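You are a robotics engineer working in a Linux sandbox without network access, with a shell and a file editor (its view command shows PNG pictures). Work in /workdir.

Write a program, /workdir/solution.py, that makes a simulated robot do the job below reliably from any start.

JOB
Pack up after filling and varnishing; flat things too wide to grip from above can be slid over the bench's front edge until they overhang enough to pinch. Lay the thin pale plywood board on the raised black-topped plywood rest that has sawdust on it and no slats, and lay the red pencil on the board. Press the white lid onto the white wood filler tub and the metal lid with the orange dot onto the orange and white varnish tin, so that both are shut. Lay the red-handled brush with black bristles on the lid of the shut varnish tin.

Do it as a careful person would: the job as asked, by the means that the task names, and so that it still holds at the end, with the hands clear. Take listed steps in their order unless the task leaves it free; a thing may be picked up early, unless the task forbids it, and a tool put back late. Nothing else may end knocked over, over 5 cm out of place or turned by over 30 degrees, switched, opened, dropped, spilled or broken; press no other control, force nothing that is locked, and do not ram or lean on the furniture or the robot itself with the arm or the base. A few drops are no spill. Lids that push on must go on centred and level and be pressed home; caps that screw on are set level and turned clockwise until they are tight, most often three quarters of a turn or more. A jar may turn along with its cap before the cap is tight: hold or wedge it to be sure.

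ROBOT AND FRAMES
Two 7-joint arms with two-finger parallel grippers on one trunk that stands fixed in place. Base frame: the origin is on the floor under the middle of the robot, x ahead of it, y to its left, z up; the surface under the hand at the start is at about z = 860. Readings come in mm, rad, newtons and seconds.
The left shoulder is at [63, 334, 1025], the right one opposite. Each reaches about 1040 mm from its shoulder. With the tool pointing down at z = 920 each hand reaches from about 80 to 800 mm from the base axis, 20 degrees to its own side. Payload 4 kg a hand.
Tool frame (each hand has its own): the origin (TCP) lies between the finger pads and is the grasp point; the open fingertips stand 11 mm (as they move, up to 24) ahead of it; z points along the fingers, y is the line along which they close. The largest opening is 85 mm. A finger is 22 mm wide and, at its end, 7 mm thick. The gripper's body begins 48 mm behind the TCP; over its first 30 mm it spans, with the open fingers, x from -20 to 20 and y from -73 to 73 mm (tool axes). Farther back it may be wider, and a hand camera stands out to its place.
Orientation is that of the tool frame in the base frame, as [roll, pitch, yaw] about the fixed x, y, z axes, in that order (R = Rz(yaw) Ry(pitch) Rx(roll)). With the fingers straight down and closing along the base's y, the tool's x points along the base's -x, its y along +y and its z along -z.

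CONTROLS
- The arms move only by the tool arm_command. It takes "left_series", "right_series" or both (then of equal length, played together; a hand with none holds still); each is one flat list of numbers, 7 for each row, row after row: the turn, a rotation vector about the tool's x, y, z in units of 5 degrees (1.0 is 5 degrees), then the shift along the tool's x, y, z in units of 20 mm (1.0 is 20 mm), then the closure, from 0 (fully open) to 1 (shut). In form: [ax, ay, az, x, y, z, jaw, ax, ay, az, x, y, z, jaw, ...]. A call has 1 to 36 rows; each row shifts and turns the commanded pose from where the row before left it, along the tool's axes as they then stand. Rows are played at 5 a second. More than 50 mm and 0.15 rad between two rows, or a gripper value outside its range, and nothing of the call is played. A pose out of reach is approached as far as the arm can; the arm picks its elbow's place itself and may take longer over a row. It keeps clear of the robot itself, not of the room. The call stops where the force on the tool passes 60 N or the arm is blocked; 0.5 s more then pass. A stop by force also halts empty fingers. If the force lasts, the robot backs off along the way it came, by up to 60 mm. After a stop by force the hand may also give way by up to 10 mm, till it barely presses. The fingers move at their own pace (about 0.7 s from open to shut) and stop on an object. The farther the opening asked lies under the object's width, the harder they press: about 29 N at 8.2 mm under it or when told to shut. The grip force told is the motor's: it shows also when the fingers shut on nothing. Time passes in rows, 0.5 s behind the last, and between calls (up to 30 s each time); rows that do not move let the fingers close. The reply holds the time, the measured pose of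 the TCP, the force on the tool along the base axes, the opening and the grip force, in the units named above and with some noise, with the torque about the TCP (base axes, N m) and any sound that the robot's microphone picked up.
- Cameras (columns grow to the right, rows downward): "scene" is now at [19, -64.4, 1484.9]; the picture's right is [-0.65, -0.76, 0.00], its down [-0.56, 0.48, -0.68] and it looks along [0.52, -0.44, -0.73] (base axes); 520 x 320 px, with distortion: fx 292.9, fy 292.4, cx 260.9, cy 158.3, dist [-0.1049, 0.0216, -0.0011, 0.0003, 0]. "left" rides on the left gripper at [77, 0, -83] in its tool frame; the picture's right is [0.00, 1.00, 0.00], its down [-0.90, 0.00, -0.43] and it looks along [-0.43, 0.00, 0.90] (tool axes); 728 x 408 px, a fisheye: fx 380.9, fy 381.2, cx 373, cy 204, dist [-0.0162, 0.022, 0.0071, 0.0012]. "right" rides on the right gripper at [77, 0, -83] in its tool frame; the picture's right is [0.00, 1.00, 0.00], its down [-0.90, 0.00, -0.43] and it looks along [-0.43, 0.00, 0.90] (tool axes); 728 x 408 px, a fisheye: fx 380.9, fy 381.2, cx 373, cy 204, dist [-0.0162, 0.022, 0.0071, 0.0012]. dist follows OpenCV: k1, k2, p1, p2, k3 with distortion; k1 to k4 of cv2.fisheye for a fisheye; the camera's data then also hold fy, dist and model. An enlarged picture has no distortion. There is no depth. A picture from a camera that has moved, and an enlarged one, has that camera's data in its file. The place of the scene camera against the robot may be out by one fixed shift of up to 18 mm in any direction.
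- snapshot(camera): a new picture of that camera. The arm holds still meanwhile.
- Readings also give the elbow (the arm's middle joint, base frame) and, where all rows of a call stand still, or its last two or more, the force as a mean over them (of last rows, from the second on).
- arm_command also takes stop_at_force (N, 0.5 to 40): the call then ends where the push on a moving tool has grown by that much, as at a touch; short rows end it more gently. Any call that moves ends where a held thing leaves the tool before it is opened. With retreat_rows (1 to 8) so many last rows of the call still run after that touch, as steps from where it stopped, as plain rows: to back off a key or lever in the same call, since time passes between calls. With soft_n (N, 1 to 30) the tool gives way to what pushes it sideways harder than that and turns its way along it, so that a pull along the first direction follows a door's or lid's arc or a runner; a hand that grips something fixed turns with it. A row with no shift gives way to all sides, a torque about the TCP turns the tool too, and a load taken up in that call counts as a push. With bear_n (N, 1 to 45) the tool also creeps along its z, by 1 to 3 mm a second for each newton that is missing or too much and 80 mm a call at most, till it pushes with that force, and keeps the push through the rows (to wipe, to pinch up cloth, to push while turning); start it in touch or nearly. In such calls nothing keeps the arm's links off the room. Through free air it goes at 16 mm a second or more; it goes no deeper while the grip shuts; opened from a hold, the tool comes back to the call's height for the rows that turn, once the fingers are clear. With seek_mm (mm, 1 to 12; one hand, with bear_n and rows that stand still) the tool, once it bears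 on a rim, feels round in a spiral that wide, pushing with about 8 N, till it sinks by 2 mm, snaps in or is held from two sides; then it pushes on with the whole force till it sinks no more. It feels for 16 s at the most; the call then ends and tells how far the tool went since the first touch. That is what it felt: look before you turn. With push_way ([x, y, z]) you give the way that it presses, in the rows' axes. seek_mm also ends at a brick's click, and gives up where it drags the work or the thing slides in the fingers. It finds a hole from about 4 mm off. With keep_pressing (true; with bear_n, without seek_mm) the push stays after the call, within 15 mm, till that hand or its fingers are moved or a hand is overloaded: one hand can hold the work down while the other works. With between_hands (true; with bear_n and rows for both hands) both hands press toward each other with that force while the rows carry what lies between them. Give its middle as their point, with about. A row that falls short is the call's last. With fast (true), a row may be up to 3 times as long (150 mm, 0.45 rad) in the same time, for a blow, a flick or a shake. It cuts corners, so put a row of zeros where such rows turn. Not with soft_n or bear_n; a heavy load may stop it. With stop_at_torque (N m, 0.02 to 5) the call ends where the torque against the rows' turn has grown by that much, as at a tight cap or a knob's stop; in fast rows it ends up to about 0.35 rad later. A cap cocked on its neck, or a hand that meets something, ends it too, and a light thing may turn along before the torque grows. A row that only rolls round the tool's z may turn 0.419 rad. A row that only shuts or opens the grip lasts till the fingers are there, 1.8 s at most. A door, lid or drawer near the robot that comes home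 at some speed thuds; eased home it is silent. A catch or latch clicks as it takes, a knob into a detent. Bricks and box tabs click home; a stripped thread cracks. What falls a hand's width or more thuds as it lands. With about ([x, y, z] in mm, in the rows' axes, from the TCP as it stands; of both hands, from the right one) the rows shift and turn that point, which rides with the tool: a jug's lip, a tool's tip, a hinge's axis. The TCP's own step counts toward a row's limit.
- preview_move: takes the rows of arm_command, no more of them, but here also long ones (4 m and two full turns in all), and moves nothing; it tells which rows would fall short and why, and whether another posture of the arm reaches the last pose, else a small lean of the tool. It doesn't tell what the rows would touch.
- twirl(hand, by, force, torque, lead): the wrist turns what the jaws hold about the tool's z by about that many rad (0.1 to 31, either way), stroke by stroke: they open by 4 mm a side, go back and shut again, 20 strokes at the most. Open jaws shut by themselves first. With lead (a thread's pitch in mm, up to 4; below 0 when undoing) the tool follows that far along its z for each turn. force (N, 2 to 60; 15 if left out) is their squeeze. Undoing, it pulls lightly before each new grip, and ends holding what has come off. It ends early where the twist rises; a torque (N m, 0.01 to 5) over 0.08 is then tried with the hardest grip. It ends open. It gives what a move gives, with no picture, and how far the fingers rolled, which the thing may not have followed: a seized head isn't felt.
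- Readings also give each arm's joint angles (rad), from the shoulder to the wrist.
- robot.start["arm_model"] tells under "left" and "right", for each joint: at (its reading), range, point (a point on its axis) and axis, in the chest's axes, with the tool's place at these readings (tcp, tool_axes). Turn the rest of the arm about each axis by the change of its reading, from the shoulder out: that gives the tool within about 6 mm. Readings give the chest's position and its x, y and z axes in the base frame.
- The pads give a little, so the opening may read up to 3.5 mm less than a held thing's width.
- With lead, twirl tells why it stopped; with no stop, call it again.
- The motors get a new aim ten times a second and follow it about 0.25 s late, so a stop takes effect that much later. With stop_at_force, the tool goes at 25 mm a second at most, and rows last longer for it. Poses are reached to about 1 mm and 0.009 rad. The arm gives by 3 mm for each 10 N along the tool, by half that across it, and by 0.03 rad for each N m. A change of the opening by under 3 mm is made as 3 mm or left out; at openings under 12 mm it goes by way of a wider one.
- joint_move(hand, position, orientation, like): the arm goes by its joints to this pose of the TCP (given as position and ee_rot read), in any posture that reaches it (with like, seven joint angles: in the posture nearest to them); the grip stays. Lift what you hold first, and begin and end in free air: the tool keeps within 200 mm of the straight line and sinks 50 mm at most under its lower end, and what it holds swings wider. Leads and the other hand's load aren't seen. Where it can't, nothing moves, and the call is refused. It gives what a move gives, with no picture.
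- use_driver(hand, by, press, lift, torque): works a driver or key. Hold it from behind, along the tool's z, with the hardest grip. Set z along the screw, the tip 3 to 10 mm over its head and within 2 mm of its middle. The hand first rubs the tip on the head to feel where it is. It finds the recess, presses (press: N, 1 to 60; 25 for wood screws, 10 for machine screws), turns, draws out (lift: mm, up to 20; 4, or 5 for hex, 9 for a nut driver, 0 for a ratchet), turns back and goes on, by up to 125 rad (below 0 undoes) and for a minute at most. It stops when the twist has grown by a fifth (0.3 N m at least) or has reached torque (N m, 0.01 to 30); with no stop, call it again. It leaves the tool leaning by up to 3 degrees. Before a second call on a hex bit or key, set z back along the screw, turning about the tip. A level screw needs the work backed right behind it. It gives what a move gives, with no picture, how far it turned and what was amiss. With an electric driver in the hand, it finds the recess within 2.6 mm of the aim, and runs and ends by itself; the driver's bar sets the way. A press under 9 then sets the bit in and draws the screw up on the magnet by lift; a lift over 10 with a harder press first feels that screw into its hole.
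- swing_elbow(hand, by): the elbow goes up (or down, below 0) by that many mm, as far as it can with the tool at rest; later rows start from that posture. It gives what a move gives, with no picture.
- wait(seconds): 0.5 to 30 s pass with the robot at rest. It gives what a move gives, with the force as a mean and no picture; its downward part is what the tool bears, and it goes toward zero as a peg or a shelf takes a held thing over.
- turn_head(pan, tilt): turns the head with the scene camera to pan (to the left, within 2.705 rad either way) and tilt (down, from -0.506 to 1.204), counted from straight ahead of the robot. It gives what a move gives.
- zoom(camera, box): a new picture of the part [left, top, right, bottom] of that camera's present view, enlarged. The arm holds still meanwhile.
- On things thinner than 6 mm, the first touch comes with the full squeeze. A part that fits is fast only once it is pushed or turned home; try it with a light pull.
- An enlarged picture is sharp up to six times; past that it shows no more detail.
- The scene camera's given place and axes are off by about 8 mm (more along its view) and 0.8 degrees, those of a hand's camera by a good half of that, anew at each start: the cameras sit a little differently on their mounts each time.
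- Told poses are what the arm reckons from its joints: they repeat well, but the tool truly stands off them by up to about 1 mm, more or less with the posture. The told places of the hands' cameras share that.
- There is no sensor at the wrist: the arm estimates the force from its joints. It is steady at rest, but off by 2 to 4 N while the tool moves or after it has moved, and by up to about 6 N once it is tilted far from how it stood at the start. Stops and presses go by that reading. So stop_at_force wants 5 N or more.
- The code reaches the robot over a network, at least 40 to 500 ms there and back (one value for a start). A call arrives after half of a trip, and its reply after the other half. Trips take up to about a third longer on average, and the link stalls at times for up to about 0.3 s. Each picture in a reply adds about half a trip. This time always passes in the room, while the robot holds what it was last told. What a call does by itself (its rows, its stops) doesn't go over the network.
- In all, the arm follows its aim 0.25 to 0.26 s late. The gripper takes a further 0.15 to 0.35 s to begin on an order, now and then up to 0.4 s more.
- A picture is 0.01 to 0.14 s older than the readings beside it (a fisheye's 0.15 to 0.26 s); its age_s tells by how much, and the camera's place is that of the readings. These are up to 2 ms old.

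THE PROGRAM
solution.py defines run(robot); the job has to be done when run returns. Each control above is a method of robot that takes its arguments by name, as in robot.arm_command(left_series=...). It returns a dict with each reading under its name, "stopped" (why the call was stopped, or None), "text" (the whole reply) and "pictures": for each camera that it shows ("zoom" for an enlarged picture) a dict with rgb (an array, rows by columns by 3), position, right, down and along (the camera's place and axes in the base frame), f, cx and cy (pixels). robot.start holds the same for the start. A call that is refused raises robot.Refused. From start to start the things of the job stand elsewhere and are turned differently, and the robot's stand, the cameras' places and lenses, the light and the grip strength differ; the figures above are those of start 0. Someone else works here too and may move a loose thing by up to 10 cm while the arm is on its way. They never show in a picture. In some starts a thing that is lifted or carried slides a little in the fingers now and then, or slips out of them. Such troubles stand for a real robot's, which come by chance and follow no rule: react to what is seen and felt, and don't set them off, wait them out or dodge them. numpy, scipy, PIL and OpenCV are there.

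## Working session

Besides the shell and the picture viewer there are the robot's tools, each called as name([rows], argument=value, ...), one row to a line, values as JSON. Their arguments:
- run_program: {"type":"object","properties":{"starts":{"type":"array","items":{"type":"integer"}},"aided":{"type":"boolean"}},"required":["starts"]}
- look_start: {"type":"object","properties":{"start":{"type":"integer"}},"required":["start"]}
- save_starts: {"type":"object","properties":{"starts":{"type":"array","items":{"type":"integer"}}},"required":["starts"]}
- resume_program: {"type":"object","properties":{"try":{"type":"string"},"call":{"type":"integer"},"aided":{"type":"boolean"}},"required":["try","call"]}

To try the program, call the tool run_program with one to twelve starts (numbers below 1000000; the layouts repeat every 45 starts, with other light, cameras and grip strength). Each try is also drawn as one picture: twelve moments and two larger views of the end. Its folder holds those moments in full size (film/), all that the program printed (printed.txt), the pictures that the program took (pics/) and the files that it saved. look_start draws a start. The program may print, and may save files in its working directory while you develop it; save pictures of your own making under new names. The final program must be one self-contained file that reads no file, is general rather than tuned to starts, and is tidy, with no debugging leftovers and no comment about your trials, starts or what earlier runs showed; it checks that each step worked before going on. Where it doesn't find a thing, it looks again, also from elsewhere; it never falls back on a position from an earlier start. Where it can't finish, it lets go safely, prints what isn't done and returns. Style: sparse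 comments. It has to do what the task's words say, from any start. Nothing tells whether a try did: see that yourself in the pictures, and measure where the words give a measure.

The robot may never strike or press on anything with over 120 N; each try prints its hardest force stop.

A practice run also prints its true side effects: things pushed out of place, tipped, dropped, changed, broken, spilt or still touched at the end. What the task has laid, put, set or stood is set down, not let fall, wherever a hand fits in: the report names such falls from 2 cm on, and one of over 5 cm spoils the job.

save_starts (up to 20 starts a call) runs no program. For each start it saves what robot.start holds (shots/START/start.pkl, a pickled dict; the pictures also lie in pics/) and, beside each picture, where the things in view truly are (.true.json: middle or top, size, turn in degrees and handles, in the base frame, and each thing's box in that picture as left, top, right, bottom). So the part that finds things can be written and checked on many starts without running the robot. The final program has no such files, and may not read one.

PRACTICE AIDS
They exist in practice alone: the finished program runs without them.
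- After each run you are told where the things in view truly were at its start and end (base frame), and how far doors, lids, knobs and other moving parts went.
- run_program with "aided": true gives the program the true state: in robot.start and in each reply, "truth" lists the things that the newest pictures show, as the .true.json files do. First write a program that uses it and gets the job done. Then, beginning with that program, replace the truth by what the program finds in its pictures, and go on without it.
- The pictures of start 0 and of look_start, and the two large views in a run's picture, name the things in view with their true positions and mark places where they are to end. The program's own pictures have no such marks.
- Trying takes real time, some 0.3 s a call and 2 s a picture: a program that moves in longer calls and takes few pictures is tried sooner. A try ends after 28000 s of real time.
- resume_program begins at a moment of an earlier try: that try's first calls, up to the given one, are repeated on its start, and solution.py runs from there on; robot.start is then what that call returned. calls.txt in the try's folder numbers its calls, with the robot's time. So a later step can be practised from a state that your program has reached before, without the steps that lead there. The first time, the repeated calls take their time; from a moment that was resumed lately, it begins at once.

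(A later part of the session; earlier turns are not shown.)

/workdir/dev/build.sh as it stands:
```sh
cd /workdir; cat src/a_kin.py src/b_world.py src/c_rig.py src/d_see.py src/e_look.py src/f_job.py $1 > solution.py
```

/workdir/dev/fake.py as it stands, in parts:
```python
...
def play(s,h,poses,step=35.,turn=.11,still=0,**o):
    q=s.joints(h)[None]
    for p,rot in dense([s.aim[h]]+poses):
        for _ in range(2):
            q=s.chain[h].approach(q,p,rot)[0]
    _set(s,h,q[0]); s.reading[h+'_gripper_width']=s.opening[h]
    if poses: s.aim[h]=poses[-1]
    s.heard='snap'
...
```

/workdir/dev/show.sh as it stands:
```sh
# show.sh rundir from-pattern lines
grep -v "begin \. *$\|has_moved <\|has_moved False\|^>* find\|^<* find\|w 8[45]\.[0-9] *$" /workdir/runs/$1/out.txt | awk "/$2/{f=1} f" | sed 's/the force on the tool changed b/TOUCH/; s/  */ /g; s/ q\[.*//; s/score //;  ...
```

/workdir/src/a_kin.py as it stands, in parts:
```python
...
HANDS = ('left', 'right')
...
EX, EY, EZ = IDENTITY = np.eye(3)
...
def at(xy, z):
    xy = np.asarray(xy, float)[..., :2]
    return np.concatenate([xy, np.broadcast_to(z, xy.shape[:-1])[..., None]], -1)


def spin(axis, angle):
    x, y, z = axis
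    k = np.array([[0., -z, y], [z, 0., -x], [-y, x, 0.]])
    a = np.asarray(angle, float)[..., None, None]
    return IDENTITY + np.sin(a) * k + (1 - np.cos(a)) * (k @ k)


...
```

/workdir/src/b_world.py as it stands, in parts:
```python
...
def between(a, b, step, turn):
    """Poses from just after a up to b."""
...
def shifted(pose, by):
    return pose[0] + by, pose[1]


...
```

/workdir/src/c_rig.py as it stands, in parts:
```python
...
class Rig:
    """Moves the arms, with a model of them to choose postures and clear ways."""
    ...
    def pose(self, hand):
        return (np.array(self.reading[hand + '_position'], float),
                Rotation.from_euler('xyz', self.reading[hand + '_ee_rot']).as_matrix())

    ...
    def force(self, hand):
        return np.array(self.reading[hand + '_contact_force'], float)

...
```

run_program(starts=[93,95,108,111,116,117,124,127,112,126,115,113], aided=true)

```text
start 93: the program crashed; ended at 747 s after 438 calls; force stops 0; side effects: shelf small paint tin was pushed out of place; glue brush is still touched; shelf small paint tin/cap does not stay where it was left; picture: runs/023_start93/film.png
truly, at the start (base frame, mm): plywood shim middle [554.0, 112.0, 864.0], turned -90.0 degrees; left plywood rest top [460.0, 380.0, 970.0], turned -90.0 degrees; wood filler tub middle [710.0, -87.0, 917.0], turned -52.0 degrees; wood varnish tin middle [768.0, -247.0, 918.0], turned -163.0 degrees; glue brush middle [544.0, -302.0, 867.0], turned 81.0 degrees; lid middle [410.0, -220.0, 862.0], turned -90.0 degrees; pencil middle [542.0, -90.0, 864.0], turned 147.0 degrees; filler tub lid middle [410.0, -50.0, 865.0], turned -90.0 degrees; spare clamp pad middle [575.0, 238.0, 974.0], turned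 -65.0 degrees; sanded pine slat middle [414.0, -602.0, 1000.0], turned -90.0 degrees; rough cut pine slat middle [443.0, -608.0, 1020.0], turned -90.0 degrees; rough cut pine slat middle [485.0, -604.0, 1020.0], turned -90.0 degrees; sanded pine slat middle [384.0, -602.0, 980.0], turned -90.0 degrees; sanded pine slat middle [426.0, -605.0, 980.0], turned -90.0 degrees; sanded pine slat middle [455.0, -611.0, 1000.0], turned -90.0 degrees; sanded pine slat middle [467.0, -602.0, 980.0], turned -90.0 degrees
truly, at the end (base frame, mm): plywood shim middle [459.0, 376.0, 974.0], turned -58.0 degrees; left plywood rest top [460.0, 380.0, 970.0], turned -90.0 degrees; wood filler tub middle [711.0, -87.0, 917.0], turned -52.0 degrees; wood varnish tin middle [791.0, -227.0, 925.0], turned -142.0 degrees; glue brush middle [767.0, -250.0, 1015.0], turned 153.0 degrees; lid middle [792.0, -230.0, 986.0], turned -55.0 degrees; pencil middle [463.0, 378.0, 983.0], turned -148.0 degrees; filler tub lid middle [711.0, -87.0, 972.0], turned -83.0 degrees; vacuum nozzle middle [880.0, -105.0, 887.0], turned -90.0 degrees; vacuum hose middle [990.0, -95.0, 917.0]; grey shop rag middle [798.0, 84.0, 874.0], its own corners [[724.0, 146.0, 880.0], [777.0, 85.0, 861.0], [835.0, -2.0, 861.0], [874.0, 118.0, 872.0]], 40% lying open; steel lacing needle middle [679.0, -568.0, 863.0], turned 90.0 degrees; sanded pine slat middle [550.0, -605.0, 980.0], turned -90.0 degrees; rough cut pine slat middle [526.0, -604.0, 1020.0], turned -90.0 degrees; sanded pine slat middle [509.0, -603.0, 980.0], turned -90.0 degrees; rough cut pine slat middle [485.0, -604.0, 1020.0], turned -90.0 degrees
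truly, parts that move: toolbox latch turns from 0 (shut) to 100 (open) degrees: 0 at the start, 0 to 0 on the way, 0 at the end; toolbox handle turns from 0 (shut) to 90 (open) degrees: -0 at the start, -0 to -0 on the way, -0 at the end; toolbox lid turns from 0 (shut) to 105 (open) degrees: -0 at the start, -0 to -0 on the way, -0 at the end; bar clamp jaw slides from -16 (shut) to 227 (open) mm: -0.6 at the start, -0.6 to -0.6 on the way, -0.6 at the end; bar clamp jaw slides from -10 (shut) to 230 (open) mm: -0.6 at the start, -0.6 to -0.6 on the way, -0.6 at the end; bar clamp screw handle turns from -180 (shut) to 1440 (open) degrees: 0 at the start, 0 to 0 on the way, 0 at the end; bar clamp screw handle turns from -180 (shut) to 1440 (open) degrees: 0 at the start, 0 to 0 on the way, 0 at the end; blue spray bottle trigger turns from 0 (shut) to 22 (open) degrees: -0 at the start, -0 to -0 on the way, -0 at the end
ABORT pot tipped

start 95: the program ran to its end; ended at 791 s after 467 calls; force stops 0; side effects: none; picture: runs/023_start95/film.png
truly, at the start (base frame, mm): plywood shim middle [383.0, 471.0, 864.0], turned -45.0 degrees; left plywood rest top [127.0, 594.0, 970.0], turned -45.0 degrees; wood filler tub middle [565.0, 425.0, 917.0], turned -178.0 degrees; wood varnish tin middle [713.0, 364.0, 918.0], turned -8.0 degrees; glue brush middle [689.0, 132.0, 867.0], turned 45.0 degrees; lid middle [516.0, 134.0, 862.0], turned -45.0 degrees; pencil middle [495.0, 339.0, 864.0], turned -45.0 degrees; spare clamp pad middle [309.0, 575.0, 974.0], turned -20.0 degrees; white pail middle [355.0, 677.0, 903.0], turned -45.0 degrees; filler tub lid middle [396.0, 255.0, 865.0], turned -45.0 degrees; grey shop rag middle [575.0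, 624.0, 874.0], its own corners [[480.0, 615.0, 880.0], [560.0, 610.0, 861.0], [662.0, 589.0, 861.0], [605.0, 702.0, 872.0]], 40% lying open; bar clamp middle [361.0, 851.0, 1027.0], turned 80.0 degrees; bar clamp jaw middle [359.0, 841.0, 928.0], slid to -0.6 (shut -10.0, open 230.0); bar clamp middle [329.0, 854.0, 1029.0], turned 84.0 degrees; bar clamp jaw middle [328.0, 844.0, 934.0], slid to -0.6 (shut -16.0, open 227.0)
truly, at the end (base frame, mm): plywood shim middle [128.0, 593.0, 974.0], turned 17.0 degrees; left plywood rest top [127.0, 594.0, 970.0], turned -45.0 degrees; wood filler tub middle [565.0, 425.0, 917.0], turned -179.0 degrees; wood varnish tin middle [713.0, 364.0, 918.0], turned -8.0 degrees; glue brush middle [709.0, 359.0, 987.0], turned 35.0 degrees; lid middle [712.0, 361.0, 979.0], turned -45.0 degrees; pencil middle [127.0, 600.0, 983.0], turned -73.0 degrees; toolbox handle middle [42.0, 972.0, 1072.0], turned to -0.0 degrees (shut 0.0, open 90.0)
truly, parts that move: bar clamp jaw slides from -10 (shut) to 230 (open) mm: -0.6 at the start, -0.6 to -0.6 on the way, -0.6 at the end; bar clamp jaw slides from -16 (shut) to 227 (open) mm: -0.6 at the start, -0.6 to -0.6 on the way, -0.6 at the end; bar clamp screw handle turns from -180 (shut) to 1440 (open) degrees: 0 at the start, 0 to 0 on the way, 0 at the end; bar clamp screw handle turns from -180 (shut) to 1440 (open) degrees: 0 at the start, 0 to 0 on the way, 0 at the end; toolbox latch turns from 0 (shut) to 100 (open) degrees: 0 at the start, 0 to 0 on the way, 0 at the end; toolbox handle turns from 0 (shut) to 90 (open) degrees: -0 at the start, -0 to -0 on the way, -0 at the end; toolbox lid turns from 0 (shut) to 105 (open) degrees: -0 at the start, -0 to -0 on the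 way, -0 at the end; bar clamp screw handle turns from -180 (shut) to 1440 (open) degrees: 0 at the start, 0 to 0 on the way, 0 at the end

start 108: the program ran to its end; ended at 788 s after 441 calls; force stops 0; side effects: none; picture: runs/023_start108/film.png
truly, at the start (base frame, mm): plywood shim middle [654.0, 62.0, 864.0], turned -90.0 degrees; left plywood rest top [560.0, 330.0, 970.0], turned -90.0 degrees; wood filler tub middle [720.0, -65.0, 917.0], turned 85.0 degrees; wood varnish tin middle [880.0, -335.0, 918.0], turned -145.0 degrees; glue brush middle [825.0, -206.0, 867.0], turned 174.0 degrees; lid middle [510.0, -270.0, 862.0], turned -90.0 degrees; pencil middle [640.0, -110.0, 864.0], turned -90.0 degrees; filler tub lid middle [510.0, -100.0, 865.0], turned -90.0 degrees; spare clamp pad middle [675.0, 187.0, 974.0], turned -65.0 degrees; sanded pine slat middle [484.0, -652.0, 980.0], turned -90.0 degrees; sanded pine slat middle [513.0, -652.0, 1000.0], turned -90.0 degrees
truly, at the end (base frame, mm): plywood shim middle [563.0, 324.0, 974.0], turned -57.0 degrees; left plywood rest top [560.0, 330.0, 970.0], turned -90.0 degrees; wood filler tub middle [721.0, -65.0, 917.0], turned 85.0 degrees; wood varnish tin middle [880.0, -335.0, 918.0], turned -145.0 degrees; glue brush middle [881.0, -336.0, 987.0], turned 164.0 degrees; lid middle [875.0, -335.0, 979.0], turned -76.0 degrees; pencil middle [569.0, 328.0, 983.0], turned -145.0 degrees; sanded pine slat middle [484.0, -652.0, 980.0], turned -90.0 degrees
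truly, parts that move: bar clamp jaw slides from -16 (shut) to 227 (open) mm: -0.6 at the start, -0.6 to -0.6 on the way, -0.6 at the end; bar clamp jaw slides from -10 (shut) to 230 (open) mm: -0.6 at the start, -0.6 to -0.6 on the way, -0.6 at the end; toolbox latch turns from 0 (shut) to 100 (open) degrees: 0 at the start, 0 to 0 on the way, 0 at the end; blue spray bottle trigger turns from 0 (shut) to 22 (open) degrees: -0 at the start, -0 to -0 on the way, -0 at the end; bar clamp screw handle turns from -180 (shut) to 1440 (open) degrees: 0 at the start, 0 to 0 on the way, 0 at the end; white spray bottle trigger turns from 0 (shut) to 22 (open) degrees: -0 at the start, -0 to -0 on the way, -0 at the end; toolbox handle turns from 0 (shut) to 90 (open) degrees: -0 at the start, -0 to -0 on the way, -0 at the end

start 111: the program ran to its end; ended at 880 s after 489 calls; force stops 0; side effects: none; picture: runs/023_start111/film.png
truly, at the start (base frame, mm): plywood shim middle [554.0, 62.0, 864.0], turned -90.0 degrees; left plywood rest top [460.0, 330.0, 970.0], turned -90.0 degrees; wood filler tub middle [698.0, -123.0, 917.0], turned 172.0 degrees; wood varnish tin middle [702.0, -258.0, 918.0], turned 141.0 degrees; glue brush middle [540.0, -300.0, 867.0], turned -90.0 degrees; lid middle [410.0, -270.0, 862.0], turned -90.0 degrees; pencil middle [474.0, -207.0, 864.0], turned 91.0 degrees; spare clamp pad middle [575.0, 187.0, 974.0], turned -65.0 degrees; filler tub lid middle [410.0, -100.0, 865.0], turned -90.0 degrees; sanded pine slat middle [413.0, -652.0, 1000.0], turned -90.0 degrees; rough cut pine slat middle [443.0, -658.0, 1020.0], turned -90.0 degrees; sanded pine slat middle [384.0, -652.0, 980.0], turned -90.0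 degrees; rough cut pine slat middle [484.0, -654.0, 1020.0], turned -90.0 degrees; sanded pine slat middle [425.0, -656.0, 980.0], turned -90.0 degrees; sanded pine slat middle [455.0, -661.0, 1000.0], turned -90.0 degrees; sanded pine slat middle [467.0, -652.0, 980.0], turned -90.0 degrees
truly, at the end (base frame, mm): plywood shim middle [460.0, 327.0, 974.0], turned -57.0 degrees; left plywood rest top [460.0, 330.0, 970.0], turned -90.0 degrees; wood filler tub middle [701.0, -124.0, 917.0], turned 172.0 degrees; wood varnish tin middle [702.0, -258.0, 918.0], turned 141.0 degrees; glue brush middle [703.0, -256.0, 987.0], turned -161.0 degrees; lid middle [698.0, -257.0, 979.0], turned -89.0 degrees; pencil middle [457.0, 324.0, 983.0], turned 33.0 degrees; sanded pine slat middle [384.0, -652.0, 980.0], turned -90.0 degrees; sanded pine slat middle [413.0, -652.0, 1000.0], turned -90.0 degrees; rough cut pine slat middle [443.0, -658.0, 1020.0], turned -90.0 degrees; sanded pine slat middle [425.0, -656.0, 980.0], turned -90.0 degrees; sanded pine slat middle [455.0, -661.0, 1000.0], turned -90.0 degrees; rough cut pine slat middle [484.0, -654.0, 1020.0], turned -90.0 degrees; sanded pine slat middle [467.0, -652.0, 980.0], turned -90.0 degrees
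truly, parts that move: toolbox latch turns from 0 (shut) to 100 (open) degrees: 0 at the start, 0 to 0 on the way, 0 at the end; white spray bottle trigger turns from 0 (shut) to 22 (open) degrees: -0 at the start, -0 to -0 on the way, -0 at the end; blue spray bottle trigger turns from 0 (shut) to 22 (open) degrees: -0 at the start, -0 to -0 on the way, -0 at the end; toolbox handle turns from 0 (shut) to 90 (open) degrees: -0 at the start, -0 to -0 on the way, -0 at the end; toolbox lid turns from 0 (shut) to 105 (open) degrees: -0 at the start, -0 to -0 on the way, -0 at the end; bar clamp jaw slides from -16 (shut) to 227 (open) mm: -0.6 at the start, -0.6 to -0.6 on the way, -0.6 at the end; bar clamp jaw slides from -10 (shut) to 230 (open) mm: -0.6 at the start, -0.6 to -0.6 on the way, -0.6 at the end; bar clamp screw handle turns from -180 (shut) to 1440 (open) degrees: 0 at the start, 0 to 0 on the way, 0 at the end

start 116: the program ran to its end; ended at 717 s after 457 calls; force stops 0; side effects: none; picture: runs/023_start116/film.png
truly, at the start (base frame, mm): plywood shim middle [604.0, 62.0, 864.0], turned -90.0 degrees; left plywood rest top [510.0, 330.0, 970.0], turned -90.0 degrees; wood filler tub middle [700.0, -119.0, 917.0], turned 122.0 degrees; wood varnish tin middle [798.0, -315.0, 918.0], turned -147.0 degrees; glue brush middle [611.0, -335.0, 867.0], turned 90.0 degrees; lid middle [460.0, -270.0, 862.0], turned -90.0 degrees; pencil middle [566.0, -115.0, 864.0], turned 81.0 degrees; spare clamp pad middle [625.0, 187.0, 974.0], turned -65.0 degrees; filler tub lid middle [460.0, -100.0, 865.0], turned -90.0 degrees
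truly, at the end (base frame, mm): plywood shim middle [515.0, 320.0, 974.0], turned -59.0 degrees; left plywood rest top [510.0, 330.0, 970.0], turned -90.0 degrees; wood filler tub middle [701.0, -119.0, 917.0], turned 122.0 degrees; wood varnish tin middle [798.0, -315.0, 918.0], turned -147.0 degrees; glue brush middle [796.0, -317.0, 987.0], turned 160.0 degrees; lid middle [795.0, -317.0, 979.0], turned -80.0 degrees; pencil middle [520.0, 323.0, 983.0], turned -149.0 degrees; sanded pine slat middle [434.0, -652.0, 980.0], turned -90.0 degrees; sanded pine slat middle [463.0, -652.0, 1000.0], turned -90.0 degrees; rough cut pine slat middle [493.0, -658.0, 1020.0], turned -90.0 degrees; sanded pine slat middle [475.0, -656.0, 980.0], turned -90.0 degrees
truly, parts that move: toolbox latch turns from 0 (shut) to 100 (open) degrees: 0 at the start, 0 to 0 on the way, 0 at the end; toolbox handle turns from 0 (shut) to 90 (open) degrees: -0 at the start, -0 to -0 on the way, -0 at the end; blue spray bottle trigger turns from 0 (shut) to 22 (open) degrees: -0 at the start, -0 to -0 on the way, -0 at the end; toolbox lid turns from 0 (shut) to 105 (open) degrees: -0 at the start, -0 to -0 on the way, -0 at the end; white spray bottle trigger turns from 0 (shut) to 22 (open) degrees: -0 at the start, -0 to -0 on the way, -0 at the end; bar clamp jaw slides from -16 (shut) to 227 (open) mm: -0.6 at the start, -0.6 to -0.6 on the way, -0.6 at the end; bar clamp jaw slides from -10 (shut) to 230 (open) mm: -0.6 at the start, -0.6 to -0.6 on the way, -0.6 at the end; bar clamp screw handle turns from -180 (shut) to 1440 (open) degrees: 0 at the start, 0 to 0 on the way, 0 at the end

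start 117: the program ran to its end; ended at 1100 s after 694 calls; force stops 0; side effects: none; picture: runs/023_start117/film.png
truly, at the start (base frame, mm): plywood shim middle [554.0, 62.0, 864.0], turned -90.0 degrees; left plywood rest top [460.0, 330.0, 970.0], turned -90.0 degrees; wood filler tub middle [609.0, -114.0, 917.0], turned 88.0 degrees; wood varnish tin middle [738.0, -217.0, 918.0], turned -83.0 degrees; glue brush middle [566.0, -346.0, 867.0], turned -90.0 degrees; lid middle [410.0, -270.0, 862.0], turned -90.0 degrees; pencil middle [540.0, -110.0, 864.0], turned -90.0 degrees; filler tub lid middle [410.0, -100.0, 865.0], turned -90.0 degrees; spare clamp pad middle [575.0, 187.0, 974.0], turned -65.0 degrees; sanded pine slat middle [413.0, -652.0, 1000.0], turned -90.0 degrees; rough cut pine slat middle [443.0, -658.0, 1020.0], turned -90.0 degrees; rough cut pine slat middle [484.0, -654.0, 1020.0], turned -90.0 degrees; sanded pine slat middle [384.0, -652.0, 980.0], turned -90.0 degrees
truly, at the end (base frame, mm): plywood shim middle [461.0, 323.0, 974.0], turned -56.0 degrees; left plywood rest top [460.0, 330.0, 970.0], turned -90.0 degrees; wood filler tub middle [611.0, -114.0, 917.0], turned 88.0 degrees; wood varnish tin middle [711.0, -233.0, 918.0], turned -61.0 degrees; glue brush middle [705.0, -237.0, 987.0], turned 26.0 degrees; lid middle [707.0, -236.0, 979.0], turned -24.0 degrees; pencil middle [463.0, 327.0, 983.0], turned -146.0 degrees; sanded pine slat middle [384.0, -652.0, 980.0], turned -90.0 degrees; sanded pine slat middle [413.0, -652.0, 1000.0], turned -90.0 degrees; rough cut pine slat middle [443.0, -658.0, 1020.0], turned -90.0 degrees; sanded pine slat middle [425.0, -656.0, 980.0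], turned -90.0 degrees; sanded pine slat middle [455.0, -661.0, 1000.0], turned -90.0 degrees; rough cut pine slat middle [484.0, -654.0, 1020.0], turned -90.0 degrees; sanded pine slat middle [467.0, -652.0, 980.0], turned -90.0 degrees
truly, parts that move: toolbox latch turns from 0 (shut) to 100 (open) degrees: 0 at the start, 0 to 0 on the way, 0 at the end; white spray bottle trigger turns from 0 (shut) to 22 (open) degrees: -0 at the start, -0 to -0 on the way, -0 at the end; blue spray bottle trigger turns from 0 (shut) to 22 (open) degrees: -0 at the start, -0 to -0 on the way, -0 at the end; toolbox handle turns from 0 (shut) to 90 (open) degrees: -0 at the start, -0 to -0 on the way, -0 at the end; toolbox lid turns from 0 (shut) to 105 (open) degrees: -0 at the start, -0 to -0 on the way, -0 at the end; bar clamp jaw slides from -16 (shut) to 227 (open) mm: -0.6 at the start, -0.6 to -0.6 on the way, -0.6 at the end; bar clamp jaw slides from -10 (shut) to 230 (open) mm: -0.6 at the start, -0.6 to -0.6 on the way, -0.6 at the end; bar clamp screw handle turns from -180 (shut) to 1440 (open) degrees: 0 at the start, 0 to 0 on the way, 0 at the end

start 124: the program ran to its end; ended at 818 s after 435 calls; force stops 0; side effects: none; picture: runs/023_start124/film.png
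truly, at the start (base frame, mm): plywood shim middle [604.0, 12.0, 864.0], turned -90.0 degrees; left plywood rest top [510.0, 280.0, 970.0], turned -90.0 degrees; wood filler tub middle [667.0, -219.0, 917.0], turned 85.0 degrees; wood varnish tin middle [786.0, -372.0, 918.0], turned -105.0 degrees; glue brush middle [737.0, -516.0, 867.0], turned 160.0 degrees; lid middle [460.0, -320.0, 862.0], turned -90.0 degrees; pencil middle [550.0, -317.0, 864.0], turned 100.0 degrees; spare clamp pad middle [625.0, 137.0, 974.0], turned -65.0 degrees; filler tub lid middle [460.0, -150.0, 865.0], turned -90.0 degrees; sanded pine slat middle [463.0, -702.0, 1000.0], turned -90.0 degrees; rough cut pine slat middle [493.0, -708.0, 1020.0], turned -90.0 degrees; rough cut pine slat middle [534.0, -704.0, 1020.0], turned -90.0 degrees; sanded pine slat middle [434.0, -702.0, 980.0], turned -90.0 degrees; sanded pine slat middle [475.0, -706.0, 980.0], turned -90.0 degrees; sanded pine slat middle [505.0, -711.0, 1000.0], turned -90.0 degrees; sanded pine slat middle [517.0, -702.0, 980.0], turned -90.0 degrees
truly, at the end (base frame, mm): plywood shim middle [512.0, 276.0, 974.0], turned -57.0 degrees; left plywood rest top [510.0, 280.0, 970.0], turned -90.0 degrees; wood filler tub middle [667.0, -219.0, 917.0], turned 85.0 degrees; wood varnish tin middle [786.0, -372.0, 918.0], turned -105.0 degrees; glue brush middle [789.0, -376.0, 987.0], turned 147.0 degrees; lid middle [784.0, -374.0, 979.0], turned -62.0 degrees; pencil middle [519.0, 280.0, 983.0], turned -147.0 degrees; sanded pine slat middle [434.0, -702.0, 980.0], turned -90.0 degrees; sanded pine slat middle [463.0, -702.0, 1000.0], turned -90.0 degrees; rough cut pine slat middle [493.0, -708.0, 1020.0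], turned -90.0 degrees; sanded pine slat middle [475.0, -706.0, 980.0], turned -90.0 degrees
truly, parts that move: toolbox latch turns from 0 (shut) to 100 (open) degrees: 0 at the start, 0 to 0 on the way, 0 at the end; toolbox handle turns from 0 (shut) to 90 (open) degrees: -0 at the start, -0 to -0 on the way, -0 at the end; white spray bottle trigger turns from 0 (shut) to 22 (open) degrees: -0 at the start, -0 to -0 on the way, -0 at the end; toolbox lid turns from 0 (shut) to 105 (open) degrees: -0 at the start, -0 to -0 on the way, -0 at the end; bar clamp screw handle turns from -180 (shut) to 1440 (open) degrees: 0 at the start, 0 to 0 on the way, 0 at the end; blue spray bottle trigger turns from 0 (shut) to 22 (open) degrees: -0 at the start, -0 to -0 on the way, -0 at the end; bar clamp jaw slides from -16 (shut) to 227 (open) mm: -0.6 at the start, -0.6 to -0.6 on the way, -0.6 at the end; bar clamp jaw slides from -10 (shut) to 230 (open) mm: -0.6 at the start, -0.6 to -0.6 on the way, -0.6 at the end

start 127: the program crashed; ended at 642 s after 403 calls; force stops 0; side effects: spilled 83 ml or g; shelf small paint tin was pushed out of place; something was spilt; picture: runs/023_start127/film.png
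truly, at the start (base frame, mm): plywood shim middle [604.0, 62.0, 864.0], turned -90.0 degrees; left plywood rest top [510.0, 330.0, 970.0], turned -90.0 degrees; wood filler tub middle [774.0, -109.0, 917.0], turned 161.0 degrees; wood varnish tin middle [790.0, -248.0, 918.0], turned -156.0 degrees; glue brush middle [540.0, -349.0, 867.0], turned -3.0 degrees; lid middle [460.0, -270.0, 862.0], turned -90.0 degrees; pencil middle [384.0, -53.0, 864.0], turned 90.0 degrees; filler tub lid middle [460.0, -100.0, 865.0], turned -90.0 degrees; spare clamp pad middle [625.0, 187.0, 974.0], turned -65.0 degrees; sanded pine slat middle [463.0, -652.0, 1000.0], turned -90.0 degrees
truly, at the end (base frame, mm): plywood shim middle [508.0, 320.0, 974.0], turned -58.0 degrees; left plywood rest top [510.0, 330.0, 970.0], turned -90.0 degrees; wood filler tub middle [775.0, -110.0, 917.0], turned 161.0 degrees; wood varnish tin middle [882.0, -288.0, 928.0], turned -164.0 degrees; glue brush middle [540.0, -349.0, 867.0], turned -3.0 degrees; lid middle [696.0, -214.0, 862.0], turned -144.0 degrees; pencil middle [504.0, 318.0, 983.0], turned 33.0 degrees; filler tub lid middle [775.0, -110.0, 972.0], turned -91.0 degrees; vacuum nozzle middle [934.0, -156.0, 887.0], turned -89.0 degrees; grey shop rag middle [848.0, 34.0, 874.0], its own corners [[774.0, 95.0, 880.0], [827.0, 35.0, 861.0], [885.0, -52.0, 861.0], [924.0, 68.0, 872.0]], 41% lying open; vacuum hose middle [1041.0, -146.0, 917.0]; steel lacing needle middle [729.0, -618.0, 863.0], turned 90.0 degrees; spare clamp pad middle [625.0, 187.0, 974.0], turned -65.0 degrees; sanded pine slat middle [600.0, -655.0, 980.0], turned -90.0 degrees
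truly, parts that move: toolbox latch turns from 0 (shut) to 100 (open) degrees: 0 at the start, 0 to 0 on the way, 0 at the end; toolbox handle turns from 0 (shut) to 90 (open) degrees: -0 at the start, -0 to -0 on the way, -0 at the end; bar clamp jaw slides from -16 (shut) to 227 (open) mm: -0.6 at the start, -0.6 to -0.6 on the way, -0.6 at the end; bar clamp jaw slides from -10 (shut) to 230 (open) mm: -0.6 at the start, -0.6 to -0.6 on the way, -0.6 at the end; white spray bottle trigger turns from 0 (shut) to 22 (open) degrees: -0 at the start, -0 to -0 on the way, -0 at the end; blue spray bottle trigger turns from 0 (shut) to 22 (open) degrees: -0 at the start, -0 to -0 on the way, -0 at the end; toolbox lid turns from 0 (shut) to 105 (open) degrees: -0 at the start, -0 to -0 on the way, -0 at the end
ABORT pot tipped

start 112: the program ran to its end; ended at 967 s after 495 calls; force stops 0; side effects: none; picture: runs/023_start112/film.png
truly, at the start (base frame, mm): plywood shim middle [504.0, 162.0, 864.0], turned -90.0 degrees; left plywood rest top [410.0, 430.0, 970.0], turned -90.0 degrees; wood filler tub middle [642.0, -29.0, 917.0], turned 133.0 degrees; wood varnish tin middle [696.0, -324.0, 918.0], turned -15.0 degrees; glue brush middle [557.0, -336.0, 867.0], turned 87.0 degrees; lid middle [360.0, -170.0, 862.0], turned -90.0 degrees; pencil middle [465.0, -157.0, 864.0], turned -125.0 degrees; filler tub lid middle [360.0, 0.0, 865.0], turned -90.0 degrees; spare clamp pad middle [525.0, 287.0, 974.0], turned -65.0 degrees; rough cut pine slat middle [393.0, -558.0, 1020.0], turned -90.0 degrees; rough cut pine slat middle [434.0, -554.0, 1020.0], turned -90.0 degrees; sanded pine slat middle [363.0, -552.0, 1000.0],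 turned -90.0 degrees; rough cut pine slat middle [476.0, -554.0, 1020.0], turned -90.0 degrees; sanded pine slat middle [405.0, -561.0, 1000.0], turned -90.0 degrees; sanded pine slat middle [334.0, -552.0, 980.0], turned -90.0 degrees; sanded pine slat middle [417.0, -552.0, 980.0], turned -90.0 degrees
truly, at the end (base frame, mm): plywood shim middle [409.0, 428.0, 974.0], turned -58.0 degrees; left plywood rest top [410.0, 430.0, 970.0], turned -90.0 degrees; wood filler tub middle [644.0, -30.0, 917.0], turned 132.0 degrees; wood varnish tin middle [696.0, -324.0, 918.0], turned -15.0 degrees; glue brush middle [696.0, -329.0, 987.0], turned 138.0 degrees; lid middle [693.0, -325.0, 979.0], turned -90.0 degrees; pencil middle [413.0, 429.0, 983.0], turned -148.0 degrees; sanded pine slat middle [334.0, -552.0, 980.0], turned -90.0 degrees; sanded pine slat middle [363.0, -552.0, 1000.0], turned -90.0 degrees; rough cut pine slat middle [393.0, -558.0, 1020.0], turned -90.0 degrees; sanded pine slat middle [375.0, -555.0, 980.0], turned -90.0 degrees; sanded pine slat middle [405.0, -561.0, 1000.0], turned -90.0 degrees; rough cut pine slat middle [434.0, -554.0, 1020.0], turned -90.0 degrees; sanded pine slat middle [417.0, -552.0, 980.0], turned -90.0 degrees; sanded pine slat middle [446.0, -562.0, 1000.0], turned -90.0 degrees
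truly, parts that move: bar clamp jaw slides from -16 (shut) to 227 (open) mm: -0.6 at the start, -0.6 to -0.6 on the way, -0.6 at the end; toolbox latch turns from 0 (shut) to 100 (open) degrees: 0 at the start, 0 to 0 on the way, 0 at the end; toolbox handle turns from 0 (shut) to 90 (open) degrees: -0 at the start, -0 to -0 on the way, -0 at the end; toolbox lid turns from 0 (shut) to 105 (open) degrees: -0 at the start, -0 to -0 on the way, -0 at the end; bar clamp jaw slides from -10 (shut) to 230 (open) mm: -0.6 at the start, -0.6 to -0.6 on the way, -0.6 at the end

start 126: the program ran to its end; ended at 821 s after 435 calls; force stops 0; side effects: none; picture: runs/023_start126/film.png
truly, at the start (base frame, mm): plywood shim middle [604.0, 112.0, 864.0], turned -90.0 degrees; left plywood rest top [510.0, 380.0, 970.0], turned -90.0 degrees; wood filler tub middle [682.0, -44.0, 917.0], turned 68.0 degrees; wood varnish tin middle [716.0, -311.0, 918.0], turned 53.0 degrees; glue brush middle [464.0, -344.0, 867.0], turned -176.0 degrees; lid middle [460.0, -220.0, 862.0], turned -90.0 degrees; pencil middle [676.0, -129.0, 864.0], turned 8.0 degrees; spare clamp pad middle [625.0, 238.0, 974.0], turned -65.0 degrees; filler tub lid middle [460.0, -50.0, 865.0], turned -90.0 degrees; white pail middle [730.0, 278.0, 903.0], turned -90.0 degrees; sanded pine slat middle [464.0, -602.0, 1000.0], turned -90.0 degrees; rough cut pine slat middle [493.0, -608.0, 1020.0], turned -90.0 degrees; sanded pine slat middle [434.0, -602.0, 980.0], turned -90.0 degrees; rough cut pine slat middle [535.0, -604.0, 1020.0], turned -90.0 degrees; sanded pine slat middle [476.0, -605.0, 980.0], turned -90.0 degrees; sanded pine slat middle [505.0, -611.0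, 1000.0], turned -90.0 degrees
truly, at the end (base frame, mm): plywood shim middle [513.0, 377.0, 974.0], turned -59.0 degrees; left plywood rest top [510.0, 380.0, 970.0], turned -90.0 degrees; wood filler tub middle [683.0, -44.0, 917.0], turned 69.0 degrees; wood varnish tin middle [716.0, -311.0, 918.0], turned 53.0 degrees; glue brush middle [716.0, -311.0, 987.0], turned 171.0 degrees; lid middle [713.0, -309.0, 979.0], turned -121.0 degrees; pencil middle [512.0, 376.0, 983.0], turned 31.0 degrees; sanded pine slat middle [434.0, -602.0, 980.0], turned -90.0 degrees; sanded pine slat middle [464.0, -602.0, 1000.0], turned -90.0 degrees
truly, parts that move: toolbox latch turns from 0 (shut) to 100 (open) degrees: 0 at the start, 0 to 0 on the way, 0 at the end; toolbox handle turns from 0 (shut) to 90 (open) degrees: -0 at the start, -0 to -0 on the way, -0 at the end; blue spray bottle trigger turns from 0 (shut) to 22 (open) degrees: -0 at the start, -0 to -0 on the way, -0 at the end; toolbox lid turns from 0 (shut) to 105 (open) degrees: -0 at the start, -0 to -0 on the way, -0 at the end; white spray bottle trigger turns from 0 (shut) to 22 (open) degrees: -0 at the start, -0 to -0 on the way, -0 at the end; bar clamp jaw slides from -16 (shut) to 227 (open) mm: -0.6 at the start, -0.6 to -0.6 on the way, -0.6 at the end; bar clamp jaw slides from -10 (shut) to 230 (open) mm: -0.6 at the start, -0.6 to -0.6 on the way, -0.6 at the end; bar clamp screw handle turns from -180 (shut) to 1440 (open) degrees: 0 at the start, 0 to 0 on the way, 0 at the end

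start 115: the program ran to its end; ended at 893 s after 510 calls; force stops 0; side effects: none; picture: runs/023_start115/film.png
truly, at the start (base frame, mm): plywood shim middle [554.0, 112.0, 864.0], turned -90.0 degrees; left plywood rest top [460.0, 380.0, 970.0], turned -90.0 degrees; wood filler tub middle [631.0, -67.0, 917.0], turned -77.0 degrees; wood varnish tin middle [651.0, -393.0, 918.0], turned -9.0 degrees; glue brush middle [501.0, -226.0, 867.0], turned 81.0 degrees; lid middle [410.0, -220.0, 862.0], turned -90.0 degrees; pencil middle [610.0, 21.0, 864.0], turned -180.0 degrees; spare clamp pad middle [575.0, 238.0, 974.0], turned -65.0 degrees; filler tub lid middle [410.0, -50.0, 865.0], turned -90.0 degrees; white pail middle [680.0, 278.0, 903.0], turned -90.0 degrees; sanded pine slat middle [414.0, -602.0, 1000.0], turned -90.0 degrees; rough cut pine slat middle [443.0, -608.0, 1020.0], turned -90.0 degrees; rough cut pine slat middle [485.0, -604.0, 1020.0], turned -90.0 degrees; sanded pine slat middle [384.0, -602.0, 980.0], turned -90.0 degrees; sanded pine slat middle [426.0, -605.0, 980.0], turned -90.0 degrees; sanded pine slat middle [467.0, -602.0, 980.0], turned -90.0 degrees
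truly, at the end (base frame, mm): plywood shim middle [463.0, 366.0, 974.0], turned -60.0 degrees; left plywood rest top [460.0, 380.0, 970.0], turned -90.0 degrees; wood filler tub middle [634.0, -68.0, 917.0], turned -77.0 degrees; wood varnish tin middle [651.0, -393.0, 918.0], turned -9.0 degrees; glue brush middle [646.0, -393.0, 987.0], turned -9.0 degrees; lid middle [650.0, -392.0, 979.0], turned -98.0 degrees; pencil middle [466.0, 368.0, 983.0], turned -148.0 degrees; sanded pine slat middle [384.0, -602.0, 980.0], turned -90.0 degrees; sanded pine slat middle [414.0, -602.0, 1000.0], turned -90.0 degrees; rough cut pine slat middle [443.0, -608.0, 1020.0], turned -90.0 degrees; sanded pine slat middle [426.0, -605.0, 980.0], turned -90.0 degrees; sanded pine slat middle [455.0, -611.0, 1000.0], turned -90.0 degrees; rough cut pine slat middle [485.0, -604.0, 1020.0], turned -90.0 degrees
truly, parts that move: toolbox latch turns from 0 (shut) to 100 (open) degrees: 0 at the start, 0 to 0 on the way, 0 at the end; toolbox handle turns from 0 (shut) to 90 (open) degrees: -0 at the start, -0 to -0 on the way, -0 at the end; toolbox lid turns from 0 (shut) to 105 (open) degrees: -0 at the start, -0 to -0 on the way, -0 at the end; blue spray bottle trigger turns from 0 (shut) to 22 (open) degrees: -0 at the start, -0 to -0 on the way, -0 at the end; bar clamp jaw slides from -16 (shut) to 227 (open) mm: -0.6 at the start, -0.6 to -0.6 on the way, -0.6 at the end; bar clamp screw handle turns from -180 (shut) to 1440 (open) degrees: 0 at the start, 0 to 0 on the way, 0 at the end; bar clamp screw handle turns from -180 (shut) to 1440 (open) degrees: 0 at the start, 0 to 0 on the way, 0 at the end; bar clamp jaw slides from -10 (shut) to 230 (open) mm: -0.6 at the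 start, -0.6 to -0.6 on the way, -0.6 at the end

start 113: the program ran to its end; ended at 895 s after 449 calls; force stops 0; side effects: none; picture: runs/023_start113/film.png
truly, at the start (base frame, mm): plywood shim middle [654.0, 112.0, 864.0], turned -90.0 degrees; left plywood rest top [560.0, 380.0, 970.0], turned -90.0 degrees; wood filler tub middle [783.0, -141.0, 917.0], turned -98.0 degrees; wood varnish tin middle [869.0, -317.0, 918.0], turned 168.0 degrees; glue brush middle [590.0, -338.0, 867.0], turned -171.0 degrees; lid middle [510.0, -220.0, 862.0], turned -90.0 degrees; pencil middle [694.0, -129.0, 864.0], turned -93.0 degrees; alcohol bottle cap middle [760.0, 525.0, 1014.0], turned -55.0 degrees; toolbox latch middle [763.0, 643.0, 1009.0], turned to 0.0 degrees (shut 0.0, open 100.0); toolbox handle middle [767.0, 708.0, 1072.0], turned to -0.0 degrees (shut 0.0, open 90.0); toolbox lid middle [770.0, 750.0, 1049.0], turned to -0.0 degrees (shut 0.0, open 105.0); rubbing alcohol bottle middle [760.0, 525.0, 939.0], turned -55.0 degrees; black toolbox middle [770.0, 750.0, 927.0], turned -4.0 degrees; blue spray bottle trigger middle [875.0, 570.0, 1056.0], turned to -0.0 degrees (shut 0.0, open 22.0); filler tub lid middle [510.0, -50.0, 865.0], turned -90.0 degrees; blue spray bottle middle [844.0, 562.0, 976.0], turned -166.0 degrees
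truly, at the end (base frame, mm): plywood shim middle [564.0, 378.0, 974.0], turned -60.0 degrees; left plywood rest top [560.0, 380.0, 970.0], turned -90.0 degrees; wood filler tub middle [784.0, -141.0, 917.0], turned -98.0 degrees; wood varnish tin middle [869.0, -317.0, 918.0], turned 168.0 degrees; glue brush middle [869.0, -313.0, 987.0], turned -175.0 degrees; lid middle [866.0, -314.0, 979.0], turned -74.0 degrees; pencil middle [550.0, 371.0, 983.0], turned 30.0 degrees
truly, parts that move: toolbox latch turns from 0 (shut) to 100 (open) degrees: 0 at the start, 0 to 0 on the way, 0 at the end; toolbox handle turns from 0 (shut) to 90 (open) degrees: -0 at the start, -0 to -0 on the way, -0 at the end; toolbox lid turns from 0 (shut) to 105 (open) degrees: -0 at the start, -0 to -0 on the way, -0 at the end; blue spray bottle trigger turns from 0 (shut) to 22 (open) degrees: -0 at the start, -0 to -0 on the way, -0 at the end; white spray bottle trigger turns from 0 (shut) to 22 (open) degrees: -0 at the start, -0 to -0 on the way, -0 at the end; bar clamp jaw slides from -16 (shut) to 227 (open) mm: -0.6 at the start, -0.6 to -0.6 on the way, -0.6 at the end; bar clamp jaw slides from -10 (shut) to 230 (open) mm: -0.6 at the start, -0.6 to -0.6 on the way, -0.6 at the end
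```

```bash
cd /workdir; grep -h REAL runs/023*/out.txt | tr '\n' ' '; echo; sh dev/show.sh 023_start93 "take_aim . . . <metal" 14; echo == 127;  sh dev/show.sh 023_start127 "take_aim . . . <tin" 34 | grep -v SEE; echo == 117; awk '/^ *[0-9]+ [0-9]+s /{l=$0} /^>+ (drag|centre|press|pinch|pick|take)/{s=$2" "$3$4} /TRUE tin/{print s, substr(l,1,90),$0}' runs/023_start117/out.txt | sed 's/  */ /g' | head -5; grep -c "^!" runs/023*/out.txt | tr '\n' ' '
```

```text
REAL 1525 CPU 57 REAL 1646 CPU 54 REAL 1882 CPU 118 REAL 1699 CPU 61 REAL 1793 CPU 63 REAL 1452 CPU 48 REAL 2220 CPU 112 REAL 1540 CPU 48 REAL 1585 CPU 63 REAL 1339 CPU 45 REAL 1346 CPU 51 REAL 1638 CPU 80 
== 127
== 117
 TRUE tin 738 -217 918 -83 0
take_aim (rightcost 642 1028s a r [ 783.7 -260.4 999. ] F [ 0.9 -3.1 0.2] w 56.8 TRUE tin 730 -244 920 -93 1
take_aim (rightcost 643 1030s a r [ 775.6 -254. 1059.1] F [ 1.6 -0.7 -2.6] w 56.4 TRUE tin 713 -249 922 -95 2
take_aim (rightcost 643 1030s a r [ 775.6 -254. 1059.1] F [ 1.6 -0.7 -2.6] w 56.4 TRUE tin 711 -233 918 -61 0
runs/023_start108/out.txt:2 runs/023_start111/out.txt:0 runs/023_start112/out.txt:4 runs/023_start113/out.txt:4 runs/023_start115/out.txt:0 runs/023_start116/out.txt:8 runs/023_start117/out.txt:24 runs/023_start124/out.txt:2 runs/023_start126/out.txt:4 runs/023_start127/out.txt:2 runs/023_start93/out.txt:0 runs/023_start95/out.txt:4 
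```

```bash
cd /workdir && c(){ sed 's/the force on the tool changed b/TOUCH/; s/  */ /g; s/ q\[.*//; s/score //; s/share //' | cut -c1-120; }; tail -11 runs/023_start93/out.txt | c; echo == 127; grep -v "SEE\|has_moved\|begin" runs/023_start127/out.txt | tail -16 | c; echo == 117; grep -B5 -A1 "^ *642 " runs/023_start117/out.txt | c; grep -h "^! \|^!! take\|let_go [A-Z]" runs/023_start1{08,11,12,13,15,16,17,24,26,27}/out.txt runs/023_start95/out.txt | sort | uniq -c
```

```text
>>> has_moved <brush 544.6 -305.3 82 z860>
 SEE 433 right r16 <brush 546.6 -304.8 80 z860> 0.63 0.89 off 2.7 err [ 2.6 -2.8 -0.5]
<<< has_moved False cpu0.1
 434 740s a r [ 547.7 -282.9 885.7] F [-0.6 0.7 -0.3] w 40.9 
 TRUE brush 545 -302 867 82 0
 435 742s a r [ 547.3 -283.7 898.1] F [0.6 2. 0. ] w 40.9 
 TRUE brush 544 -303 879 82 0
 436 747s a r [ 749.9 -241.7 1039.5] F [-0.9 -0.9 -0.3] w 40.9 
 TRUE tub 711 -87 917 -52 0
 TRUE tin 797 -227 928 -141 9
REAL 1346 CPU 51
== 127
 TRUE metal lid 762 -241 1045 -91 0
<<< take_aim [[[ 709.5 -214.8 978.8] .] <metal lid 764.2 -240.8 0 z977>] cpu0.3
 390 623s a r [ 708.8 -214. 978.6] F [0.4 1. 1.8] w 3.5 stop=6.0 
 TRUE metal lid 762 -240 979 -91 0
 391 624s a r [ 708.8 -214. 978.5] F [0.3 0.9 1.7] w 12.8 
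 TRUE metal lid 762 -240 979 -90 0
 392 626s a r [ 708.8 -214. 978.5] F [0.3 0.9 1.7] w 30.1 
 393 628s a r [ 678. -188.6 978. ] F [0.1 0.4 0.9] w 30.1 
 394 629s a r [ 675. -184.9 1037.6] F [-0.5 -0.2 1. ] w 30.1 
>> centre_lid <metal lid 764.2 -240.8 0 z977> <tin 790.1 -248.3 0 z860> False
 398 635s a r [ 692.6 -219.6 1051.8] F [-0.8 0.2 0.5] w 52.8 
 400 636s a r [ 692.7 -220.1 1025.7] F [1. 0.9 1.8] w 52.8 
 401 638s a r [ 693.2 -220.6 995.9] F [0.8 1.8 0.6] w 52.8 stop=7.0 
 403 642s a r [ 727.1 -230.1 995.9] F [1.6 0.6 1.5] w 52.8 stop=10.0 TOUCH 
 TRUE tin 886 -285 925 -164 8
REAL 1339 CPU 45
== 117
 640 1019s a r [ 783.3 -258.5 1038.8] F [-1.1 -1.9 0.1] w 40.7 
 TRUE brush 762 -248 1033 -27 26
<<< take_aim [[[ 784.6 -258.4 1003.6] .] <brush 728.0 -212.3 -41 z980>] cpu0.5
 641 1026s a r [ 783.5 -257.8 999.5] F [ 1.8 -0.4 -1. ] w 40.7 stop=5.0 TOUCH 
 TRUE brush 762 -247 994 -28 26
 642 1028s a r [ 783.7 -260.4 999. ] F [ 0.9 -3.1 0.2] w 56.8 
 TRUE tin 730 -244 920 -93 1
      8 ! lay_board Moved the board is no longer where it was seen
      1 ! lay_brush Slipped it slipped out of the fingers
      2 ! lay_pencil Moved the pencil is no longer where it was seen
```

```bash
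cd /workdir && cat > dev/z_res.py <<'E'

def run(robot):
    np.set_printoptions(precision=1, suppress=True, linewidth=200)
    rig=Rig.__new__(Rig); rig.robot=robot; rig.reading=robot.start; rig.aim={h:rig.pose(h) for h in HANDS}; rig.heard=''
    h='right'; rig.opening={h:0.}
    def show(tag):
        t={t['name']:t for t in rig.reading.get('truth',[])}
        a,b=t.get('wood varnish tin'),t.get('glue brush')
        print(tag,round(rig.reading['clock']),np.round(rig.force(h)),a and (a['centre'],a['tilt']),b and (b['centre'],b['tilt']),rig.heard)
        return a and a['tilt']>0
    p,R=rig.aim[h]; up=(at(p,1039.5),R); over=(np.array([749.9,-241.7,1039.5]),spin(EZ,np.radians(71))@R)
    for q in [up]+between(up,over,26.,1.)[1:]+[shifted(over,-d*EZ) for d in (10,20,30)]:
        rig.play(h,[q],15.,.06)
        if show('c'): return
E
sh dev/build.sh dev/z_res.py
```

```text
(no output)
```

resume_program(try="023_start93", call=435, aided=true)

```text
start 93: the program ran to its end; ended at 748 s after 6 calls; force stops 0; side effects: glue brush is still touched; picture: runs/024_start93/film.png
truly, at the start (base frame, mm): plywood shim middle [554.0, 112.0, 864.0], turned -90.0 degrees; left plywood rest top [460.0, 380.0, 970.0], turned -90.0 degrees; wood filler tub middle [710.0, -87.0, 917.0], turned -52.0 degrees; wood varnish tin middle [768.0, -247.0, 918.0], turned -163.0 degrees; glue brush middle [544.0, -302.0, 867.0], turned 81.0 degrees; lid middle [410.0, -220.0, 862.0], turned -90.0 degrees; pencil middle [542.0, -90.0, 864.0], turned 147.0 degrees; filler tub lid middle [410.0, -50.0, 865.0], turned -90.0 degrees; spare clamp pad middle [575.0, 238.0, 974.0], turned -65.0 degrees; sanded pine slat middle [414.0, -602.0, 1000.0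], turned -90.0 degrees; rough cut pine slat middle [443.0, -608.0, 1020.0], turned -90.0 degrees; rough cut pine slat middle [485.0, -604.0, 1020.0], turned -90.0 degrees; sanded pine slat middle [384.0, -602.0, 980.0], turned -90.0 degrees; sanded pine slat middle [426.0, -605.0, 980.0], turned -90.0 degrees; sanded pine slat middle [455.0, -611.0, 1000.0], turned -90.0 degrees; sanded pine slat middle [467.0, -602.0, 980.0], turned -90.0 degrees
truly, at the end (base frame, mm): plywood shim middle [459.0, 377.0, 974.0], turned -57.0 degrees; left plywood rest top [460.0, 380.0, 970.0], turned -90.0 degrees; wood filler tub middle [711.0, -88.0, 917.0], turned -52.0 degrees; wood varnish tin middle [763.0, -186.0, 925.0], turned -162.0 degrees; glue brush middle [712.0, -265.0, 1015.0], turned 136.0 degrees; lid middle [753.0, -183.0, 985.0], turned -76.0 degrees; pencil middle [463.0, 379.0, 983.0], turned -148.0 degrees; filler tub lid middle [711.0, -88.0, 972.0], turned -88.0 degrees; vacuum nozzle middle [880.0, -105.0, 887.0], turned -90.0 degrees; vacuum hose middle [990.0, -95.0, 917.0]; steel lacing needle middle [679.0, -568.0, 863.0], turned 90.0 degrees; sanded pine slat middle [550.0, -605.0, 980.0], turned -90.0 degrees; grey shop rag middle [798.0, 84.0, 874.0], its own corners [[724.0, 146.0, 880.0], [777.0, 85.0, 861.0], [835.0, -2.0, 861.0], [874.0, 118.0, 872.0]], 40% lying open; rough cut pine slat middle [526.0, -604.0, 1020.0], turned -90.0 degrees; sanded pine slat middle [538.0, -614.0, 1000.0], turned -90.0 degrees; sanded pine slat middle [509.0, -603.0, 980.0], turned -90.0 degrees
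truly, parts that move: toolbox latch turns from 0 (shut) to 100 (open) degrees: 0 at the start, 0 to 0 on the way, 0 at the end; toolbox handle turns from 0 (shut) to 90 (open) degrees: -0 at the start, -0 to -0 on the way, -0 at the end; toolbox lid turns from 0 (shut) to 105 (open) degrees: -0 at the start, -0 to -0 on the way, -0 at the end; bar clamp jaw slides from -16 (shut) to 227 (open) mm: -0.6 at the start, -0.6 to -0.6 on the way, -0.6 at the end; white spray bottle trigger turns from 0 (shut) to 22 (open) degrees: -0 at the start, -0 to -0 on the way, -0 at the end; blue spray bottle trigger turns from 0 (shut) to 22 (open) degrees: -0 at the start, -0 to -0 on the way, -0 at the end; bar clamp screw handle turns from -180 (shut) to 1440 (open) degrees: 0 at the start, 0 to 0 on the way, 0 at the end; bar clamp jaw slides from -10 (shut) to 230 (open) mm: -0.6 at the start, -0.6 to -0.6 on the way, -0.6 at the end
c 740 [0. 3. 0.] ([768.0, -247.0, 918.0], 0) ([545.0, -300.0, 1013.0], 30) 
c 742 [-1.  2.  1.] ([768.0, -247.0, 918.0], 0) ([602.0, -290.0, 1011.0], 30) 
c 743 [-0.  1. -0.] ([768.0, -247.0, 918.0], 0) ([629.0, -284.0, 1011.0], 30) 
c 745 [-2.  1. -0.] ([768.0, -247.0, 918.0], 0) ([656.0, -277.0, 1011.0], 30) 
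c 746 [-2.  0. -0.] ([768.0, -247.0, 918.0], 0) ([684.0, -271.0, 1011.0], 30) 
c 748 [ 0. -0.  0.] ([770.0, -181.0, 922.0], 2) ([712.0, -265.0, 1015.0], 17)
```

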